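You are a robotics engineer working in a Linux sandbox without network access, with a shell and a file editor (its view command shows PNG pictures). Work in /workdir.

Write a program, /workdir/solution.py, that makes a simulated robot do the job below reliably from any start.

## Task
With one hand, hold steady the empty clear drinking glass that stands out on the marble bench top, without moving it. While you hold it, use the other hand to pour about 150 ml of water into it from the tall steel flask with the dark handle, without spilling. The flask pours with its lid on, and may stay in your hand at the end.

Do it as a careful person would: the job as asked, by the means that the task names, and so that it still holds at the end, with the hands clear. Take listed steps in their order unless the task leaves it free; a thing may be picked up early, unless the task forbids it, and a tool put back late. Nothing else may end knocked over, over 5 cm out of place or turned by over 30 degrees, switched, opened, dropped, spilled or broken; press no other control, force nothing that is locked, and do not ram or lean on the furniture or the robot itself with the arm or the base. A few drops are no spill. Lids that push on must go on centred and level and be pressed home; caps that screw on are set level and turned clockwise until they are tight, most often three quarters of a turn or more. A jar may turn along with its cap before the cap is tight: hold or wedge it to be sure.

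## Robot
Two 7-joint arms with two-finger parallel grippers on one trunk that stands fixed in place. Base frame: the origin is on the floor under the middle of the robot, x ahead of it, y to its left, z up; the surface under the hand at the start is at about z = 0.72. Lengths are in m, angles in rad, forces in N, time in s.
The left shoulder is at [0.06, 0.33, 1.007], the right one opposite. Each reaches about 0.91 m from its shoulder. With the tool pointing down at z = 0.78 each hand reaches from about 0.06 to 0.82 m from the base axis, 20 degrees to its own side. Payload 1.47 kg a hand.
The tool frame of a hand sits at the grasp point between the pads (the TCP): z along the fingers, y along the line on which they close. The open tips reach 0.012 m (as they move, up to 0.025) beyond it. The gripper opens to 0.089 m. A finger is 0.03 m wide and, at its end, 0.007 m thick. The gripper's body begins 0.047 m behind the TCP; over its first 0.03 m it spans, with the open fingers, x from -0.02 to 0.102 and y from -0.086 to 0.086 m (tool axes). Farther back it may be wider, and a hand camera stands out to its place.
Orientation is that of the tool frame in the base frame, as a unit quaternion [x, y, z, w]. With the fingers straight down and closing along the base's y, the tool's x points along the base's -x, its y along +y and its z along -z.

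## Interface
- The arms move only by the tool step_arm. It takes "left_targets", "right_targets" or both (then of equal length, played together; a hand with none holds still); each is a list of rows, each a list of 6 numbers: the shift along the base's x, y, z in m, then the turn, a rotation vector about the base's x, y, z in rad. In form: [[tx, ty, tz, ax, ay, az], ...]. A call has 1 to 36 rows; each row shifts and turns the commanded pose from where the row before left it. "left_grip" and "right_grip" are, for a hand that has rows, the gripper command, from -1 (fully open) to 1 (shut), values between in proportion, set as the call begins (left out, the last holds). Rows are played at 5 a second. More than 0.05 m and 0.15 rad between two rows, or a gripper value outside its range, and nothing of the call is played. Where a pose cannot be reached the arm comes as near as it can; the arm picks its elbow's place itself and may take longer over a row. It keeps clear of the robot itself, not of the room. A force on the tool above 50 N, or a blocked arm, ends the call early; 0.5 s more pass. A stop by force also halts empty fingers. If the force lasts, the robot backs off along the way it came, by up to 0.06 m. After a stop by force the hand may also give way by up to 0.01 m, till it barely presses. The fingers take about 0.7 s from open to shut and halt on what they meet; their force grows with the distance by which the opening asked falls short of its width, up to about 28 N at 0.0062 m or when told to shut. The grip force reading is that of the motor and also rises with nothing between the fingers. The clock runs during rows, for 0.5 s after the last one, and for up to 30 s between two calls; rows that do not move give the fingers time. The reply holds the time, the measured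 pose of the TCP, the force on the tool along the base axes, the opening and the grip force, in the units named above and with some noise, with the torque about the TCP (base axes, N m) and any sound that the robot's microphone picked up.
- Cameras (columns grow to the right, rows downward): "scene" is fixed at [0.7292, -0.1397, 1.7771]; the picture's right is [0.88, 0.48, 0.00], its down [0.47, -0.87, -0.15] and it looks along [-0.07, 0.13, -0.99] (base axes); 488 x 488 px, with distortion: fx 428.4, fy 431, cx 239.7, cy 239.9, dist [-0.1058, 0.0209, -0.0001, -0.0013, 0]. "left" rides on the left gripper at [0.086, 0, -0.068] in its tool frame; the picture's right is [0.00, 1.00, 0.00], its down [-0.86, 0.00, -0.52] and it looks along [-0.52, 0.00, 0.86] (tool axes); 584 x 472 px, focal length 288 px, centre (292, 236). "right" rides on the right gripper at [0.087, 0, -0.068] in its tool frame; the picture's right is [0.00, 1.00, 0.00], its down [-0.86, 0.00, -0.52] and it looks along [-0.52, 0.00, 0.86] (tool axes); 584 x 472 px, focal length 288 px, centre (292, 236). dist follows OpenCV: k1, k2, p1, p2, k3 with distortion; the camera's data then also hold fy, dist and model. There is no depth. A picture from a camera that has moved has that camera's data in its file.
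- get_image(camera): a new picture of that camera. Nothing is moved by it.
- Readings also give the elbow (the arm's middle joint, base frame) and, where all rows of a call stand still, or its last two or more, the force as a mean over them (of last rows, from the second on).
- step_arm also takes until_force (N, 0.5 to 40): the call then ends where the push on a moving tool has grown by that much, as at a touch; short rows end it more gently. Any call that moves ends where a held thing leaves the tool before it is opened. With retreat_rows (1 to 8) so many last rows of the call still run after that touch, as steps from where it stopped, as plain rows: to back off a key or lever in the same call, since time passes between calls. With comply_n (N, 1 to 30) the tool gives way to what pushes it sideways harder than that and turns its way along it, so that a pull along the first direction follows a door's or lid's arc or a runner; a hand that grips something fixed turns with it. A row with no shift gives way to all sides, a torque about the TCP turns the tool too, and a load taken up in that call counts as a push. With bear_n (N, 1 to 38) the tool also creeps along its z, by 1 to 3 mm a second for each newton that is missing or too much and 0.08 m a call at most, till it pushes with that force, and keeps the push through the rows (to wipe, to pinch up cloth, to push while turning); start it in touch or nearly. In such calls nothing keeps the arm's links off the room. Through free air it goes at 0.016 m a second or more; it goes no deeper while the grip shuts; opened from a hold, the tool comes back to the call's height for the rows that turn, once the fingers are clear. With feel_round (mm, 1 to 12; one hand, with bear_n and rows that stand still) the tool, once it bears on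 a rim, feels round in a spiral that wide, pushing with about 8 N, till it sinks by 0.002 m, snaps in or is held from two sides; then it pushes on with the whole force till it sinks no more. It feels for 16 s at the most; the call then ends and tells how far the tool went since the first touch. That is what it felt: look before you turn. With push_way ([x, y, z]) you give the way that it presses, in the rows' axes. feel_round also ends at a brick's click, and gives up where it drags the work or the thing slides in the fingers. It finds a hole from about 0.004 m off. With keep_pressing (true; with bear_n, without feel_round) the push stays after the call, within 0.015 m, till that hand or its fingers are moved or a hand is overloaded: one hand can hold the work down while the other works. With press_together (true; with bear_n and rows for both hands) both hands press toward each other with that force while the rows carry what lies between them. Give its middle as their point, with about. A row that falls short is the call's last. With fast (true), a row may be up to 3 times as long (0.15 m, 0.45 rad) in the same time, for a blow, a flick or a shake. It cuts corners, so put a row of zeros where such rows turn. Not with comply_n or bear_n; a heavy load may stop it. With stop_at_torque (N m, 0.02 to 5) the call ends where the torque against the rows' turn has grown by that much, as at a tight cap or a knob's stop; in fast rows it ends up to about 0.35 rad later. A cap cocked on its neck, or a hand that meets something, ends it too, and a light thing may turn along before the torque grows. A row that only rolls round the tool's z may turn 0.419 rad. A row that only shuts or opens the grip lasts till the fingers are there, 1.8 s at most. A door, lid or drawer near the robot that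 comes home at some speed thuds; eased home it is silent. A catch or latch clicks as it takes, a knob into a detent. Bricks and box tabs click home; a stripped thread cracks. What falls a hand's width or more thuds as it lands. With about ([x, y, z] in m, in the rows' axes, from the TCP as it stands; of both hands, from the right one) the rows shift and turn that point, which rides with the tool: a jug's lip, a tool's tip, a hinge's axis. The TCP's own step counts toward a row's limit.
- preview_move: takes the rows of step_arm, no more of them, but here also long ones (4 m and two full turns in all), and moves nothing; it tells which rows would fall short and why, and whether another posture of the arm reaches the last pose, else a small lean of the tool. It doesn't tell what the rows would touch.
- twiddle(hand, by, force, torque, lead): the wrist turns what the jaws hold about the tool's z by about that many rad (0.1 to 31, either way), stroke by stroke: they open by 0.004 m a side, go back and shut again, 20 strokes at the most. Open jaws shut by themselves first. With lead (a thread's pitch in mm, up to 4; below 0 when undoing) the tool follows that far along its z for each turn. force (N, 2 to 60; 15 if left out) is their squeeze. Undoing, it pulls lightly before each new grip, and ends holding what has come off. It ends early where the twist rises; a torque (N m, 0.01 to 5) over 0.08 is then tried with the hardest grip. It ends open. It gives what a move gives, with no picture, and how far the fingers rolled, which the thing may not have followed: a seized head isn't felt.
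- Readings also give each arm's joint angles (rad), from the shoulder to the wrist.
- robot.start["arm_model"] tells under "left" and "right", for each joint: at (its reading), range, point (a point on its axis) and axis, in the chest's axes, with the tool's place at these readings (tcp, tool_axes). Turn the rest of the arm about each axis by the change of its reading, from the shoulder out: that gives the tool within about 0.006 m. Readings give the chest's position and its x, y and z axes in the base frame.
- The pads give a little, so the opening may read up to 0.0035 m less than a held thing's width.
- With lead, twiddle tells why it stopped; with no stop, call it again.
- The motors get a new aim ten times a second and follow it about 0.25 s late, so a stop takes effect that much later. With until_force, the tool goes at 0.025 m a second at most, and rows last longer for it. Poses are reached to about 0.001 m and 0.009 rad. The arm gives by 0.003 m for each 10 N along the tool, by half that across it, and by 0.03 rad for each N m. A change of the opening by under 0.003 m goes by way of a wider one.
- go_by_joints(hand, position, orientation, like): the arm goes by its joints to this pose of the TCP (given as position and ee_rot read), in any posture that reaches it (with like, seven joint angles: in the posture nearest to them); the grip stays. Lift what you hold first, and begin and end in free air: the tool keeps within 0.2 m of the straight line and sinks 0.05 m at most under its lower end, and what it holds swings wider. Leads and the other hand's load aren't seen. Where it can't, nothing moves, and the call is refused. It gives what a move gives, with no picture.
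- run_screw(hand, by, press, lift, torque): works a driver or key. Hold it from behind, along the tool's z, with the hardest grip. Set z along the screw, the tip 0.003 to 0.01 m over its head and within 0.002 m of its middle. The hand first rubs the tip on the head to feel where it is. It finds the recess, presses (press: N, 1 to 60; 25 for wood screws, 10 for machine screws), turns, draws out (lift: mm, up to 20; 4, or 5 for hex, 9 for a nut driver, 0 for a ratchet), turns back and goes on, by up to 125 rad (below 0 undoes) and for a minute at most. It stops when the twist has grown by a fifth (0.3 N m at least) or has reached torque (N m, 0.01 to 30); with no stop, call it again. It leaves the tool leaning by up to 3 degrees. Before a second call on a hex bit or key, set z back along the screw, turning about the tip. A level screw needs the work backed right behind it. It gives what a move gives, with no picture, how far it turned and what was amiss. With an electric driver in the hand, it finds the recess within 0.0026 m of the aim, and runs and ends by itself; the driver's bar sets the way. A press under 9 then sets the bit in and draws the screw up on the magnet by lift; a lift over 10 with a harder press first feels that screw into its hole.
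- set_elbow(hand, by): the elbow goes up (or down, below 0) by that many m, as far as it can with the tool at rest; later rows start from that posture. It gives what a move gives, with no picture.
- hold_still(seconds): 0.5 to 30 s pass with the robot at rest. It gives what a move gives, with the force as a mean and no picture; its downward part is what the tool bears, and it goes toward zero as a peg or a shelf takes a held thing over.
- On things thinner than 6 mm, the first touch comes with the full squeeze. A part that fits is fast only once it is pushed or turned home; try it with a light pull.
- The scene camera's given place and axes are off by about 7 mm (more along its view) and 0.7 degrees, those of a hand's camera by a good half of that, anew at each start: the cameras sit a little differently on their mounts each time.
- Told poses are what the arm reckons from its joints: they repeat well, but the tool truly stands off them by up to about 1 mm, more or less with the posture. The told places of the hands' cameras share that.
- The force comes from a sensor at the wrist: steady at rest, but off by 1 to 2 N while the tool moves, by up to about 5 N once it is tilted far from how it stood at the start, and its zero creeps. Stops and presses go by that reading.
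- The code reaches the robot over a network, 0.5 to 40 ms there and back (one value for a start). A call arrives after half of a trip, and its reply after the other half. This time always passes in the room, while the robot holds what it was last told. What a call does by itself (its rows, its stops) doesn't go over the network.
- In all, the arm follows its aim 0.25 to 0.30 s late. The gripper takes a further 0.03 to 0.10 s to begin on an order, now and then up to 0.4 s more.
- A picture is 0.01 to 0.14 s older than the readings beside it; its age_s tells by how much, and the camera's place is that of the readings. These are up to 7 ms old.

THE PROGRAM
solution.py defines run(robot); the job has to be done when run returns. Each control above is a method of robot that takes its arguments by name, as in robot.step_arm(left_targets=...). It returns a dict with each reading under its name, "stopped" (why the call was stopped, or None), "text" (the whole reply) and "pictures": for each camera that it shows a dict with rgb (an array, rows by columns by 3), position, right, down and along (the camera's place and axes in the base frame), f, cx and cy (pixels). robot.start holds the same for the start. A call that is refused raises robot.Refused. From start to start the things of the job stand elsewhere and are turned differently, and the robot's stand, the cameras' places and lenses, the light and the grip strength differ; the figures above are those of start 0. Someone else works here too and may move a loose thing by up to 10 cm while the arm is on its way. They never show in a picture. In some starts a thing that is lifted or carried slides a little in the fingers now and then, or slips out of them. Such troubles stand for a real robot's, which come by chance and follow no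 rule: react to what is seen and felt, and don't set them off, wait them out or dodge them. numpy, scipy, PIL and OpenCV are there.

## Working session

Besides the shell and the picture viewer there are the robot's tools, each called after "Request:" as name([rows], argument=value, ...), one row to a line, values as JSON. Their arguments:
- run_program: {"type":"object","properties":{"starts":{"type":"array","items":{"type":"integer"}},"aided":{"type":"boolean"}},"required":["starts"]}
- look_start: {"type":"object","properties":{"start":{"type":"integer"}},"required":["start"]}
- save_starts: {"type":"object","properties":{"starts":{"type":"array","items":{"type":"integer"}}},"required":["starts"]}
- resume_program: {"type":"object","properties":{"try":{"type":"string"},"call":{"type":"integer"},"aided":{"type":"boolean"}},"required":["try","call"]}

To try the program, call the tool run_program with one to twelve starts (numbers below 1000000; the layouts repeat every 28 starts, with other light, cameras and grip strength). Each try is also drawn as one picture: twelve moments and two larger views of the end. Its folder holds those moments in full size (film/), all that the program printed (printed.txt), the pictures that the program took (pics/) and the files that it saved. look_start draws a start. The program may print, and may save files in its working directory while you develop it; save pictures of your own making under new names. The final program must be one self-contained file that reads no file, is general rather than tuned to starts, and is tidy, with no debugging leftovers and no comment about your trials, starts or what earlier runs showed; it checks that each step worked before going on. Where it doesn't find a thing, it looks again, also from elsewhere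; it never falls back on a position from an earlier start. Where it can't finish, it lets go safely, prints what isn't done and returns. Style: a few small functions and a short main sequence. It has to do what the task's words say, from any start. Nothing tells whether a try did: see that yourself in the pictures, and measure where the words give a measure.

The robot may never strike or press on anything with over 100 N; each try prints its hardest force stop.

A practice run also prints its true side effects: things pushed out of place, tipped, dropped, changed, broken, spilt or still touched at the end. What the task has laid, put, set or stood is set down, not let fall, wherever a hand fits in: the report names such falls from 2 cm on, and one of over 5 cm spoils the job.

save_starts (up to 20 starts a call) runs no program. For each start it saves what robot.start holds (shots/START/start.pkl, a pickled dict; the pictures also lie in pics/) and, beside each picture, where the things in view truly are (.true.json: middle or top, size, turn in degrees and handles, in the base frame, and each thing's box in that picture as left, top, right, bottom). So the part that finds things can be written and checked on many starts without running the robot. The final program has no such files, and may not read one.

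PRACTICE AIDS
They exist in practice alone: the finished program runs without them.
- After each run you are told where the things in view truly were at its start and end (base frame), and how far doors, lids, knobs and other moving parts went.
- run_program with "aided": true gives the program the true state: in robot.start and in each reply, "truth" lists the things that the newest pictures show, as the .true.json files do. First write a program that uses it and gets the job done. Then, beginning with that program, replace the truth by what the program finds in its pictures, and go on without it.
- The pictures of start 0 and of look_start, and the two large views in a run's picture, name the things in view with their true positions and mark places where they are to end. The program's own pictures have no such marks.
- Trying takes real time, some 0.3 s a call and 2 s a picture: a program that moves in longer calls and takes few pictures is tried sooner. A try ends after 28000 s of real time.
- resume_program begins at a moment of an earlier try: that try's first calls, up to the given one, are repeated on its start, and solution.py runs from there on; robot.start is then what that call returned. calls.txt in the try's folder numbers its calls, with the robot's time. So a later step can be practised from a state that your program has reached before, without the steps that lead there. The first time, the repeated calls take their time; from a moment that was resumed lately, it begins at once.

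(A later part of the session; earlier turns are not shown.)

Request:
run_program(starts=[56,57,58,59,60,61,62,63,64,65,66,67])

```text
start 56: the program ran to its end; ended at 260 s after 145 calls; force stops 0; side effects: none; picture: runs/018_start56/film.png
truly, at the start (base frame, m): drinking glass middle [0.855, 0.081, 0.79], turned -90.0 degrees; steel flask middle [0.749, -0.169, 0.866], turned -107.0 degrees; flask lid middle [0.754, -0.154, 1.012], turned -107.0 degrees
truly, at the end (base frame, m): drinking glass middle [0.854, 0.08, 0.79], turned -90.0 degrees; steel flask middle [0.768, -0.18, 0.866], turned -110.0 degrees; flask lid middle [0.773, -0.165, 1.012], turned -110.0 degrees; white tray middle [0.866, 0.088, 0.729], turned -90.0 degrees
truly, parts that move: right dressing table drawer slides from 0 (shut) to 280 (open) mm: 0 at the start, 0 to 0 on the way, 0 at the end
[47] Trouble: the flask has slipped in the fingers.
[99] Trouble: the flask has slipped in the fingers.
[260] Done: the glass holds about 149 ml.
weighed 145; worst miss 3; plans: Fetchr0.85 Fetchr0.72 Fetchr0.84

start 57: the program ran to its end; ended at 409 s after 178 calls; force stops 0; side effects: none; picture: runs/018_start57/film.png
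truly, at the start (base frame, m): drinking glass middle [0.736, 0.045, 0.79], turned -90.0 degrees; steel flask middle [0.63, -0.183, 0.866], turned 31.0 degrees; flask lid middle [0.617, -0.191, 1.012], turned 31.0 degrees
truly, at the end (base frame, m): drinking glass middle [0.736, 0.045, 0.79], turned -90.0 degrees; steel flask middle [0.552, -0.093, 0.866], turned -21.0 degrees; flask lid middle [0.537, -0.087, 1.012], turned -21.0 degrees
[163] Trouble: the flask has slipped in the fingers.
[205] Trouble: the flask has slipped in the fingers.
[258] Trouble: the flask has slipped in the fingers.
[305] Trouble: the flask has slipped in the fingers.
[348] Trouble: the flask has slipped in the fingers.
[392] Trouble: the flask has slipped in the fingers.
[409] Not done: the glass holds about 0 ml.

start 58: the program ran to its end; ended at 169 s after 106 calls; force stops 0; side effects: none; picture: runs/018_start58/film.png
truly, at the start (base frame, m): drinking glass middle [0.786, 0.131, 0.79], turned -90.0 degrees; steel flask middle [0.758, -0.174, 0.866], turned -148.0 degrees; flask lid middle [0.771, -0.166, 1.012], turned -148.0 degrees
truly, at the end (base frame, m): drinking glass middle [0.786, 0.131, 0.79], turned -90.0 degrees; steel flask middle [0.731, -0.209, 0.866], turned -151.0 degrees; flask lid middle [0.744, -0.201, 1.012], turned -151.0 degrees; white tray middle [0.797, 0.138, 0.729], turned -90.0 degrees
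[169] Done: the glass holds about 153 ml.
weighed 149; worst miss 3; plans: Fetchr0.75

start 59: the program ran to its end; ended at 174 s after 115 calls; force stops 0; side effects: none; picture: runs/018_start59/film.png
truly, at the start (base frame, m): drinking glass middle [0.686, 0.015, 0.79], turned -90.0 degrees; steel flask middle [0.689, -0.267, 0.866], turned -64.0 degrees; flask lid middle [0.682, -0.253, 1.012], turned -64.0 degrees
truly, at the end (base frame, m): drinking glass middle [0.686, 0.015, 0.79], turned -90.0 degrees; steel flask middle [0.695, -0.266, 0.866], turned -67.0 degrees; flask lid middle [0.689, -0.251, 1.012], turned -67.0 degrees; white tray middle [0.697, 0.022, 0.729], turned -90.0 degrees
[174] Done: the glass holds about 152 ml.
weighed 147; worst miss 2; plans: Fetchr0.88 Fetchr0.75

start 60: the program ran to its end; ended at 174 s after 108 calls; force stops 0; side effects: none; picture: runs/018_start60/film.png
truly, at the start (base frame, m): drinking glass middle [0.511, 0.081, 0.79], turned -90.0 degrees; steel flask middle [0.663, -0.286, 0.866], turned -177.0 degrees; flask lid middle [0.679, -0.285, 1.012], turned -177.0 degrees; white tray middle [0.522, 0.088, 0.729], turned -90.0 degrees
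truly, at the end (base frame, m): drinking glass middle [0.511, 0.081, 0.79], turned -90.0 degrees; steel flask middle [0.648, -0.365, 0.866], turned 177.0 degrees; flask lid middle [0.664, -0.366, 1.012], turned 177.0 degrees; white tray middle [0.522, 0.088, 0.729], turned -90.0 degrees
[45] spot glass False (0.500,0.076,0.724,y-0,t0.0)
[85] slide 8.8 m1.03 w 0.01
[89] slide 12.8 m1.02 w 0.01
[151] slide 18.9 m1.00 w 0.01
[174] Done: the glass holds about 145 ml.
weighed 135; worst miss 2; plans: Fetchr0.31

start 61: the program ran to its end; ended at 279 s after 164 calls; force stops 0; side effects: none; picture: runs/018_start61/film.png
truly, at the start (base frame, m): drinking glass middle [0.547, 0.081, 0.79], turned -90.0 degrees; steel flask middle [0.567, -0.136, 0.866], turned -6.0 degrees; flask lid middle [0.552, -0.134, 1.012], turned -6.0 degrees
truly, at the end (base frame, m): drinking glass middle [0.546, 0.082, 0.79], turned -90.0 degrees; steel flask middle [0.519, -0.198, 0.866], turned -33.0 degrees; flask lid middle [0.506, -0.189, 1.012], turned -33.0 degrees; white tray middle [0.558, 0.088, 0.729], turned -90.0 degrees
truly, parts that move: right dressing table drawer slides from 0 (shut) to 280 (open) mm: 0 at the start, 0 to 0 on the way, 0 at the end
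[279] Done: the glass holds about 149 ml.
weighed 125; worst miss 2; plans: Shiftl0.88 Fetchr0.90 Fetchr0.81 Shiftr0.85 Fetchr0.90 Fetchr0.75

start 62: the program ran to its end; ended at 263 s after 86 calls; force stops 0; side effects: flask tipped; spilled 6 ml or g; something was spilt; picture: runs/018_start62/film.png
truly, at the start (base frame, m): drinking glass middle [0.643, 0.081, 0.79], turned -90.0 degrees; steel flask middle [0.628, -0.168, 0.866], turned 114.0 degrees; flask lid middle [0.634, -0.182, 1.012], turned 114.0 degrees
truly, at the end (base frame, m): drinking glass middle [0.643, 0.081, 0.79], turned -90.0 degrees; steel flask middle [0.535, -0.283, 0.771], turned 99.0 degrees
[69] confirm flask 0 False (0.500,-0.280,0.720,y165,t0.0) m0.19
[77] spot flask False (0.500,-0.280,0.720,y165,t0.0)
[86] spot flask False (0.500,-0.280,0.720,y165,t0.0)
[95] spot flask False (0.500,-0.280,0.720,y165,t0.0)
[95] Trouble: the flask is not to be seen.
[108] spot flask False (0.500,-0.280,0.720,y165,t0.0)
[117] spot flask False (0.500,-0.280,0.720,y165,t0.0)
[125] spot flask False (0.500,-0.280,0.720,y165,t0.0)
[125] Trouble: the flask is not to be seen.
[140] spot flask False (0.500,-0.280,0.720,y165,t0.0)
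[149] spot flask False (0.500,-0.280,0.720,y165,t0.0)
[157] spot flask False (0.500,-0.280,0.720,y165,t0.0)
[157] Trouble: the flask is not to be seen.
[172] spot flask False (0.500,-0.280,0.720,y165,t0.0)
[184] spot flask False (0.500,-0.280,0.720,y165,t0.0)
[193] spot flask False (0.500,-0.280,0.720,y165,t0.0)
[193] Trouble: the flask is not to be seen.
[208] spot flask False (0.500,-0.280,0.720,y165,t0.0)
[218] spot flask False (0.500,-0.280,0.720,y165,t0.0)
[227] spot flask False (0.500,-0.280,0.720,y165,t0.0)
[227] Trouble: the flask is not to be seen.
[243] spot flask False (0.500,-0.280,0.720,y165,t0.0)
[253] spot flask False (0.500,-0.280,0.720,y165,t0.0)
[263] spot flask False (0.500,-0.280,0.720,y165,t0.0)
[263] Trouble: the flask is not to be seen.
[263] Not done: the glass holds about 0 ml.

start 63: the program ran to its end; ended at 347 s after 188 calls; force stops 0; side effects: none; picture: runs/018_start63/film.png
truly, at the start (base frame, m): drinking glass middle [0.736, 0.071, 0.79], turned -90.0 degrees; steel flask middle [0.678, -0.246, 0.866], turned -72.0 degrees; flask lid middle [0.673, -0.231, 1.012], turned -72.0 degrees
truly, at the end (base frame, m): drinking glass middle [0.736, 0.071, 0.79], turned -90.0 degrees; steel flask middle [0.698, -0.231, 0.866], turned -80.0 degrees; flask lid middle [0.696, -0.215, 1.012], turned -80.0 degrees; white tray middle [0.747, 0.078, 0.729], turned -90.0 degrees
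[54] slide 47.6 m1.05 w 0.0101
[54] Trouble: the flask has slipped in the fingers.
[100] slide 47.7 m1.07 w 0.0101
[100] Trouble: the flask has slipped in the fingers.
[145] slide 21.9 m1.16 w 0.0101
[145] Trouble: the flask has slipped in the fingers.
[187] slide 29.6 m1.19 w 0.0101
[187] Trouble: the flask has slipped in the fingers.
[328] slide 12.5 m0.92 w 0.0101
[347] Done: the glass holds about 145 ml.
weighed 176; worst miss 5; plans: Fetchr0.82 Fetchr0.87 Fetchr0.90 Fetchr0.75 Fetchr0.90

start 64: the program ran to its end; ended at 214 s after 116 calls; force stops 0; side effects: none; picture: runs/018_start64/film.png
truly, at the start (base frame, m): drinking glass middle [0.736, -0.069, 0.79], turned -90.0 degrees; steel flask middle [0.67, -0.297, 0.866], turned 128.0 degrees; flask lid middle [0.68, -0.309, 1.012], turned 128.0 degrees
truly, at the end (base frame, m): drinking glass middle [0.735, -0.07, 0.79], turned -90.0 degrees; steel flask middle [0.406, -0.436, 0.866], turned 164.0 degrees; flask lid middle [0.421, -0.441, 1.012], turned 164.0 degrees; white tray middle [0.747, -0.062, 0.729], turned -90.0 degrees
[163] slide 10.1 m0.96 w 0.0101
[214] Done: the glass holds about 155 ml.
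weighed 144; worst miss 3; plans: Shiftr0.90 Fetchr0.74

start 65: the program ran to its end; ended at 294 s after 160 calls; force stops 0; side effects: none; picture: runs/018_start65/film.png
truly, at the start (base frame, m): drinking glass middle [0.608, 0.031, 0.79], turned -90.0 degrees; steel flask middle [0.785, -0.258, 0.866], turned 55.0 degrees; flask lid middle [0.776, -0.271, 1.012], turned 55.0 degrees
truly, at the end (base frame, m): drinking glass middle [0.608, 0.031, 0.79], turned -90.0 degrees; steel flask middle [0.434, -0.36, 0.866], turned -32.0 degrees; flask lid middle [0.421, -0.352, 1.012], turned -32.0 degrees; white tray middle [0.619, 0.038, 0.729], turned -90.0 degrees
truly, parts that move: right dressing table drawer slides from 0 (shut) to 280 (open) mm: 0 at the start, 0 to 0 on the way, 0 at the end
[55] slide 15.8 m0.90 w 0.01
[208] slide 10.7 m0.95 w 0.01
[272] slide 15.4 m0.92 w 0.01
[294] Done: the glass holds about 162 ml.
weighed 185; worst miss 4; plans: Shiftr0.95 Fetchr0.76 Fetchr0.78 Shiftr0.90 Fetchr0.73 Fetchr0.63

start 66: the program ran to its end; ended at 381 s after 166 calls; force stops 0; side effects: none; picture: runs/018_start66/film.png
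truly, at the start (base frame, m): drinking glass middle [0.536, 0.081, 0.79], turned -90.0 degrees; steel flask middle [0.567, -0.316, 0.866], turned 44.0 degrees; flask lid middle [0.556, -0.327, 1.012], turned 44.0 degrees
truly, at the end (base frame, m): drinking glass middle [0.536, 0.081, 0.79], turned -90.0 degrees; steel flask middle [0.481, -0.102, 0.866], turned -22.0 degrees; flask lid middle [0.467, -0.096, 1.012], turned -22.0 degrees
truly, parts that move: right dressing table drawer slides from 0 (shut) to 280 (open) mm: 0 at the start, 0 to 0 on the way, 0 at the end
[156] Trouble: the flask has slipped in the fingers.
[197] Trouble: the flask has slipped in the fingers.
[199] slide 7.8 m0.66 w 0.0128
[238] Trouble: the flask has slipped in the fingers.
[280] Trouble: the flask has slipped in the fingers.
[322] Trouble: the flask has slipped in the fingers.
[322] slide 8.4 m0.54 w 0.0136
[365] Trouble: the flask has slipped in the fingers.
[381] Not done: the glass holds about 0 ml.

start 67: the program ran to its end; ended at 225 s after 129 calls; force stops 0; side effects: none; picture: runs/018_start67/film.png
truly, at the start (base frame, m): drinking glass middle [0.718, 0.081, 0.79], turned -90.0 degrees; steel flask middle [0.61, -0.155, 0.866], turned 156.0 degrees; flask lid middle [0.624, -0.161, 1.012], turned 156.0 degrees
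truly, at the end (base frame, m): drinking glass middle [0.718, 0.081, 0.79], turned -90.0 degrees; steel flask middle [0.486, -0.441, 0.866], turned 163.0 degrees; flask lid middle [0.501, -0.446, 1.012], turned 163.0 degrees; white tray middle [0.729, 0.088, 0.729], turned -90.0 degrees
[225] Done: the glass holds about 155 ml.
weighed 112; worst miss 3; plans: Shiftl0.73 Fetchr0.61
```

```bash
cd /workdir/runs; echo 62; sed -n 1,42p 018_start62/verbose.txt | cut -c1-175 | grep -v "confirm\|corr"; echo 57; grep "slide\|Trouble\|open_to right 0 \|open_to left 0 \|plan \|stood" 018_start57/verbose.txt | cut -c1-130 | head -40; echo 66;  grep "slide\|Trouble\|open_to right 0 \|open_to left 0 " 018_start66/verbose.txt | cut -c1-130 | head -20; echo 56; grep "slide\|Trouble\|open_to right 0 " 018_start56/verbose.txt | cut -c1-130 | head -16
```

```text
62
[4] travel left True off 0.00
[5] travel right True off 0.00
[5] spot flask True (0.633,-0.189,0.720,y115,t0.0)
[5] spot glass True (0.640,0.072,0.724,y-0,t0.0)
[5] plan Shift right 0.77 (0.500,-0.280,0.720,y165,t0.0) sweep 50 2s
[20] travel right True off 0.01
[20]   on Shift right 0.71 (0.500,-0.280,0.720,y165,t0.0) sweep 51
[20]   holds up True Shift right 0.71 (0.500,-0.280,0.720,y165,t0.0) sweep 51 was Shift right 0.77 (0.500,-0.280,0.720,y165,t0.0) sweep 50
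[23] open_to right 0.034 0.0336 0.1 [-0.4  0.6  0.4]
[27]    move right True miss [-1.  0. -0.] [-0.1 -0.1 -0.1] q [ 2.09 -1.1  -1.09  2.87  0.78 -1.35 -1.28] stop 3:0.29 agil 0.076
[33]    move right True miss [-1. -1. -1.] [-0.  -0.   0.3] q [ 2.3  -1.13 -1.59  2.75  0.36 -1.35 -1.2 ] stop 5:0.31 agil 0.089
[38]    move right True miss [-1. -0.  0.] [-0.  -0.   0.3] q [ 2.46 -1.17 -1.72  2.49  0.29 -1.25 -1.22] stop 5:0.41 agil 0.110
[41] open_to right 0 0.0101 28.0 [ 0.4 -1.8  0.2]
[45]    move right True miss [-1.  0. -1.] [-0.2 -0.1 -0.1] q [ 2.09 -1.13 -1.36  2.48  0.57 -0.89 -1.12] stop 3:0.68 agil 0.092
[45] slide 4.8 m0.70 w 0.0101
[49]    move right True miss [-2.  0.  0.] [-0.6  0.1  0.2] q [ 1.24 -1.03 -1.4   2.3   0.36  1.   -1.33] stop 3:0.86 agil 0.125
[49] slide 3.5 m0.77 w 0.0101
[52] !! step_arm stopped in row 9 (right hand): the force on the tool changed by as much as was asked; the  []
[52]    move right False miss [-1. -0. 76.] [ 0.  -0.1  0.5] q [ 1.26 -1.05 -1.46  2.32  0.35  0.97 -1.38] stop 3:0.84 agil 0.126
[56]    move right True miss [ 0.  0. -1.] [ 0.2  0.2 -0.3] q [ 0.89 -1.19 -1.35  2.74  0.24  0.79 -1.68] stop 3:0.42 agil 0.133
[58] open_to right 0.034 0.0339 0.1 [-2.1  0.9 -2.4]
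[60]    move right True miss [ 0.  0. -2.] [-0.1  0.7 -0.4] q [ 0.71 -1.19 -1.13  2.3   0.29  1.36 -1.45] stop 1:0.83 agil 0.138
[60] stood Shift right 0.71 (0.500,-0.280,0.720,y165,t0.0) sweep 51
[60] plan Fetch right 0.58 way 75 0s
[69] travel right True off 0.02
[77] travel right True off 0.01
[77] spot flask False (0.500,-0.280,0.720,y165,t0.0)
[86] travel left True off 1.95
[86] spot flask False (0.500,-0.280,0.720,y165,t0.0)
[95] travel right True off 2.13
[95] spot flask False (0.500,-0.280,0.720,y165,t0.0)
[95] Trouble: the flask is not to be seen.
[104] travel left True off 0.02
[108] travel right True off 0.01
[108] spot flask False (0.500,-0.280,0.720,y165,t0.0)
[117] travel left True off 1.96
57
[5] plan Shift left 0.94 (0.500,-0.200,0.720,y-15,t0.0) sweep -45 1s
[39] open_to left 0 0.0099 20.8 [2.4 1.9 0.3]
[43] slide 2.7 m1.12 w 0.0112
[47] slide 3.2 m1.12 w 0.0099
[61] stood Shift left 0.94 (0.500,-0.200,0.720,y-15,t0.0) sweep -45
[61] plan Fetch right 0.67 way 120 1s
[68] plan Fetch right 0.81 way 120 0s
[78] plan Fetch right 0.82 way 120 0s
[81] plan Shift right 0.75 (0.500,-0.120,0.720,y-15,t0.0) sweep -0 6s
[108] open_to right 0 0.0099 21.6 [ 2.   0.1 -1.4]
[112] slide 1.3 m1.17 w 0.0112
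[115] slide 1.3 m1.17 w 0.0109
[130] stood Shift right 1.00 (0.500,-0.120,0.720,y-15,t0.0) sweep -0
[130] plan Fetch right 0.66 way 120 0s
[132] plan Fetch right 0.59 way 120 1s
[134] plan Fetch right 0.59 way 120 0s
[158] open_to right 0 0.0099 20.9 [ 3.1 -0.2 -1.3]
[163] slide 3.2 m0.75 w 0.0134
[163] Trouble: the flask has slipped in the fingers.
[163] slide 2.7 m0.73 w 0.0134
[165] slide 1.9 m0.89 w 0.0131
[178] stood Shift right 1.00 (0.502,-0.110,0.720,y-16,t0.0) sweep 0
[178] plan Fetch right 0.72 way 120 0s
[201] open_to right 0 0.0099 20.1 [ 1.8 -1.6 -1. ]
[205] slide 2.3 m0.82 w 0.0134
[205] Trouble: the flask has slipped in the fingers.
[205] slide 1.7 m0.75 w 0.0134
[207] slide 2.0 m0.90 w 0.0131
[221] stood Shift right 1.00 (0.509,-0.106,0.720,y-18,t0.0) sweep 0
[221] plan Fetch right 0.41 way 120 0s
[223] plan Fetch right 0.69 way 120 0s
[226] plan Fetch right 0.39 way 90 0s
[255] open_to right 0 0.0099 21.1 [ 2.9 -0.6 -1.3]
[258] slide 6.9 m0.47 w 0.0134
[258] Trouble: the flask has slipped in the fingers.
[258] slide 2.6 m0.87 w 0.0134
[261] slide 2.6 m0.81 w 0.0131
[274] stood Shift right 0.42 (0.515,-0.102,0.720,y-20,t0.0) sweep 0
[274] plan Fetch right 0.76 way 120 0s
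[301] open_to right 0 0.0099 20.9 [ 2.7 -0.4 -1.1]
66
[38] open_to left 0 0.0099 22.3 [-3.2  1.1 -0.3]
[42] slide 0.6 m0.94 w 0.0103
[48] slide -0.2 m1.23 w 0.0099
[107] open_to right 0 0.0099 21.6 [ 0.6  0.3 -0.2]
[111] slide -0.8 m1.05 w 0.0108
[114] slide 2.0 m0.69 w 0.0099
[152] open_to right 0 0.0099 22.0 [0.9 0.4 0.2]
[156] slide 2.6 m0.68 w 0.0136
[156] Trouble: the flask has slipped in the fingers.
[156] slide 3.6 m0.76 w 0.0136
[158] slide 3.0 m0.82 w 0.0128
[193] open_to right 0 0.0099 21.9 [0.9 0.6 0.1]
[197] slide 3.0 m0.69 w 0.0136
[197] Trouble: the flask has slipped in the fingers.
[197] slide 3.0 m0.68 w 0.0136
[199] slide 7.8 m0.66 w 0.0128
[234] open_to right 0 0.0099 22.1 [1.5 0.8 0.2]
[238] slide 2.4 m0.77 w 0.0132
[238] Trouble: the flask has slipped in the fingers.
[238] slide 3.6 m0.76 w 0.0132
56
[44] open_to right 0 0.01 22.3 [-2.5  4.4  4. ]
[47] slide 2.3 m0.88 w 0.0132
[47] Trouble: the flask has slipped in the fingers.
[47] slide 2.8 m0.93 w 0.0132
[51] slide 2.5 m0.86 w 0.0124
[95] open_to right 0 0.01 22.4 [-2.6  4.6  4. ]
[99] slide 0.1 m0.88 w 0.0132
[99] Trouble: the flask has slipped in the fingers.
[99] slide -0.3 m0.92 w 0.0132
[102] slide 0.3 m0.96 w 0.0119
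[139] open_to right 0 0.01 21.8 [-2.5  4.4  3.9]
[144] slide 0.7 m0.85 w 0.0127
[149] slide 5.0 m0.73 w 0.01
[180] slide 5.2 m0.68 w 0.01
[184] slide 5.8 m0.81 w 0.01
[188] slide 5.5 m0.78 w 0.01
```

View /workdir/runs/018_start62/film.png

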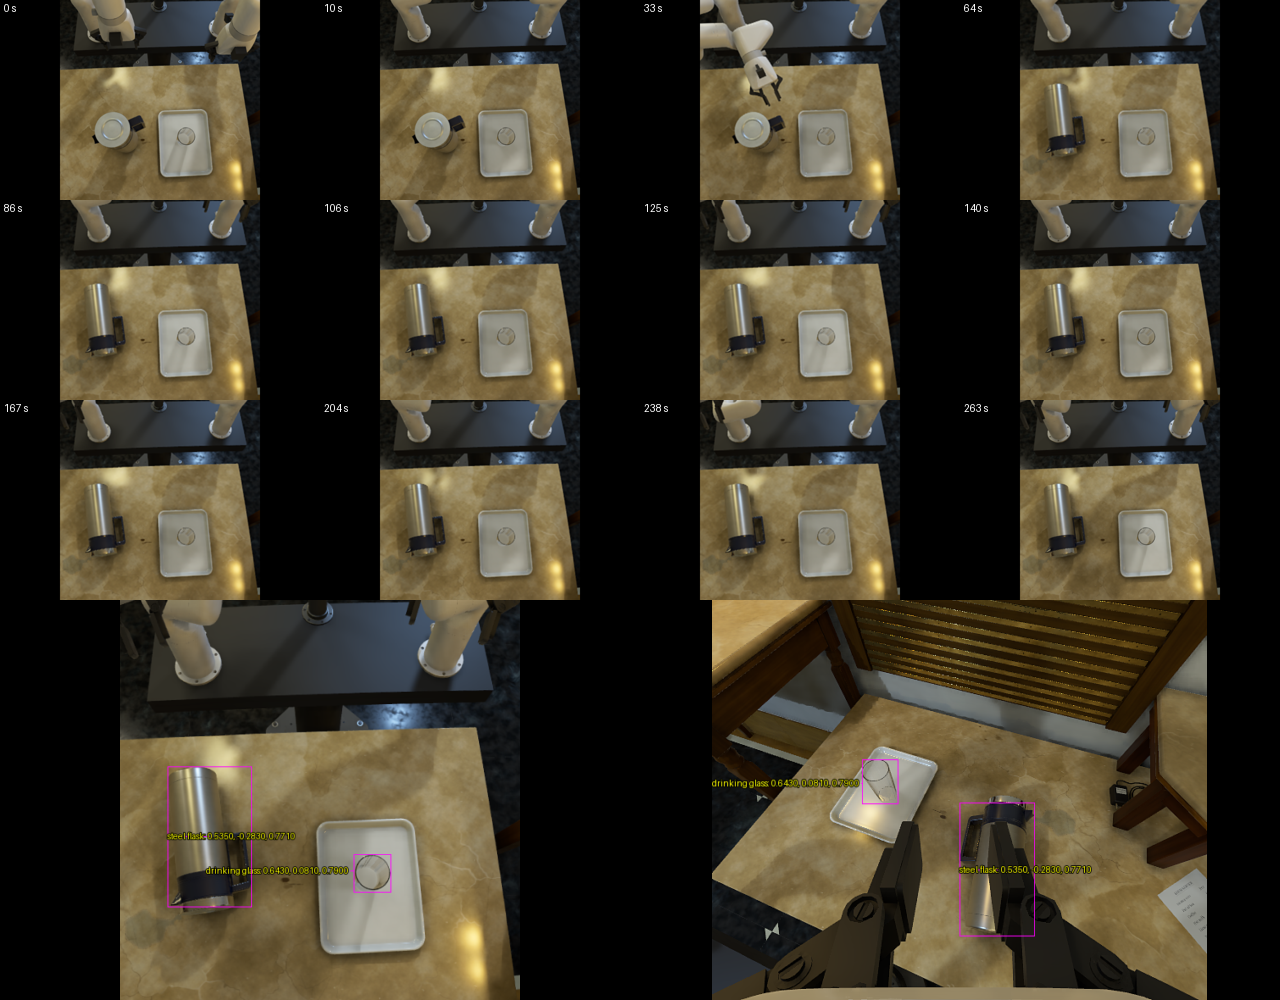

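```bash
cd /workdir/runs; sed -n 1,32p 018_start62/calls.txt | tr '\n' ';'; ls 018_start62/pics | grep png | head -20 | tr '\n' ' '; echo; grep -h "open_to \(right\|left\) 0 " 018_*/verbose.txt | awk '{printf "%s ", $6}'; echo; for s in 63 60 65; do echo $s; grep "slide\|open_to right 0 \|stood" 018_start$s/verbose.txt | awk '{printf "%s %s %s %s | ", $1,$2,$3,$4}' | cut -c1-900; echo; done; grep -h -A1 "as much as\|stopped in row" 018_*/verbose.txt | grep -o "miss \[[^]]*\]" | tr '\n' ' '
```

```text
1 3.5 s go_by_joints;2 5.2 s go_by_joints;3 5.3 s get_image;4 10.5 s get_image;5 17.4 s go_by_joints;6 19.8 s go_by_joints;7 19.8 s get_image;8 22.9 s step_arm;9 27.4 s step_arm;10 27.4 s get_image;11 33.4 s step_arm;12 33.4 s get_image;13 38.2 s step_arm;14 38.2 s get_image;15 40.6 s step_arm;16 45.0 s step_arm;17 45.0 s get_image;18 49.3 s step_arm;19 49.3 s get_image;20 52.4 s step_arm;21 56.1 s step_arm;22 57.5 s step_arm;23 60.5 s step_arm;24 64.5 s go_by_joints;25 66.7 s go_by_joints;26 68.8 s go_by_joints;27 68.8 s get_image;28 73.2 s go_by_joints;29 77.2 s go_by_joints;30 77.2 s get_image;31 86.0 s go_by_joints;32 86.0 s get_image;000_left.png 000_right.png 000_scene.png 004_scene.png 005_scene.png 009_right.png 013_right.png 016_right.png 018_right.png 022_right.png 025_right.png 035_right.png 039_scene.png 042_left.png 045_right.png 052_scene.png 055_left.png 058_right.png 065_scene.png 068_left.png 
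22.3 22.4 21.8 20.8 21.6 20.9 20.1 21.1 20.9 21.3 21.2 28.4 27.8 27.9 27.6 27.5 27.6 28.0 26.8 26.6 26.6 26.6 26.8 27.9 27.0 27.6 28.0 27.9 22.3 21.6 22.0 21.9 22.1 21.9 21.9 21.9 28.5 27.4 
63
[42] open_to right 0 | [47] slide 0.7 m1.09 | [54] slide 47.6 m1.05 | [54] slide 48.2 m1.05 | [59] slide 47.1 m1.07 | [74] stood Shift right | [96] open_to right 0 | [100] slide 47.7 m1.07 | [100] slide 50.1 m0.90 | [104] slide 47.6 m1.02 | [118] stood Shift right | [140] open_to right 0 | [145] slide 21.9 m1.16 | [145] slide 21.7 m1.15 | [147] slide 22.0 m1.16 | [162] stood Shift right | [183] open_to right 0 | [187] slide 29.6 m1.19 | [187] slide 30.0 m1.10 | [190] slide 29.8 m1.10 | [204] stood Shift right | [226] open_to right 0 | [230] slide 1.4 m1.00 | [236] slide 6.1 m0.96 | [264] slide 6.1 m0.95 | [268] slide 6.2 m1.00 | [273] slide 6.5 m0.99 | [276] slide 7.0 m0.94 | [279] slide 6.2 m0.99 | [282] slide 8.0 m0.91 | [285] slide 7.0 m1.10 | [288] slide 8.5 m1.03 | [291] slide 6.4 m1.02 | [294] slide 6.4 m1.02 | [297] slide 7.0 m0.99 | [299] slide 7.0 m0.99 | [301] slide 7.0 m0.99 |

60
[42] open_to right 0 | [45] slide 4.2 m1.04 | [56] slide 4.0 m1.07 | [85] slide 8.8 m1.03 | [89] slide 12.8 m1.02 | [94] slide 11.6 m0.98 | [98] slide 13.3 m0.98 | [101] slide 11.7 m1.08 | [104] slide 11.6 m1.06 | [107] slide 11.8 m1.04 | [110] slide 11.8 m1.04 | [113] slide 14.4 m1.00 | [116] slide 14.3 m1.00 | [119] slide 14.4 m1.01 | [121] slide 14.5 m0.99 | [124] slide 14.0 m1.00 | [127] slide 14.4 m0.98 | [129] slide 14.5 m0.98 | [132] slide 14.4 m0.99 | [134] slide 14.3 m0.98 | [151] slide 18.9 m1.00 | [159] slide 20.9 m0.93 | [174] stood Shift right | 

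65
[44] open_to right 0 | [48] slide -1.2 m0.83 | [55] slide 15.8 m0.90 | [69] stood Shift right | [110] open_to right 0 | [113] slide -1.2 m1.03 | [116] slide -1.8 m1.05 | [130] stood Shift right | [162] open_to right 0 | [166] slide -1.3 m1.06 | [174] slide 0.5 m1.00 | [203] slide 0.5 m0.94 | [208] slide 10.7 m0.95 | [212] slide 9.1 m1.04 | [215] slide 8.9 m1.05 | [218] slide 9.1 m1.05 | [222] slide 9.5 m0.92 | [225] slide 9.0 m0.92 | [228] slide 9.1 m1.00 | [231] slide 9.2 m0.96 | [234] slide 10.1 m0.91 | [237] slide 10.2 m0.89 | [239] slide 9.1 m0.93 | [241] slide 9.2 m0.93 | [245] slide 10.2 m0.90 | [247] slide 9.8 m0.87 | [250] slide 10.4 m0.87 | [253] slide 10.0 m0.91 | [255] slide 10.2 m0.91 | [272] slide 15.4 m0.92 | [280] slide 16.0 m1.04 | [294] stood Shift right | 

miss [ 1. -1. 45.] miss [-0. -1. 45.] miss [-0. -1. 43.] miss [-0. -0. 41.] miss [-1. -0. 42.] miss [ 2. -1. 46.] miss [ 1.  0. 47.] miss [-0. -1. 44.] miss [ 1. -2. 46.] miss [ 0. -1. 47.] miss [ 1. -1. 47.] miss [-1. -0. 34.] miss [ 1. -1. 36.] miss [-1. -0. 39.] miss [ 1.  0. 38.] miss [-0. -0. 34.] miss [ 1.  0. 35.] miss [-1. -0. 76.] miss [ 0. -1. 40.] miss [-0.  1. 40.] miss [ 1. -1. 41.] miss [ 0. -1. 41.] miss [ 0. -1. 40.] miss [-0. -0. 38.] miss [ 1. -1. 38.] miss [ 0. -1. 39.] miss [-0. -1. 39.] miss [ 0.  1. 41.] miss [ 2. -1. 40.] miss [ 1. -0. 39.] miss [ 1. -1. 46.] miss [ 1. -1. 39.] miss [ 0. -0. 46.] miss [ 1. -1. 46.] miss [ 1.  1. 43.] miss [ 1. -0. 45.] miss [ 0. -1. 39.] miss [ 0. -0. 35.] 
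```

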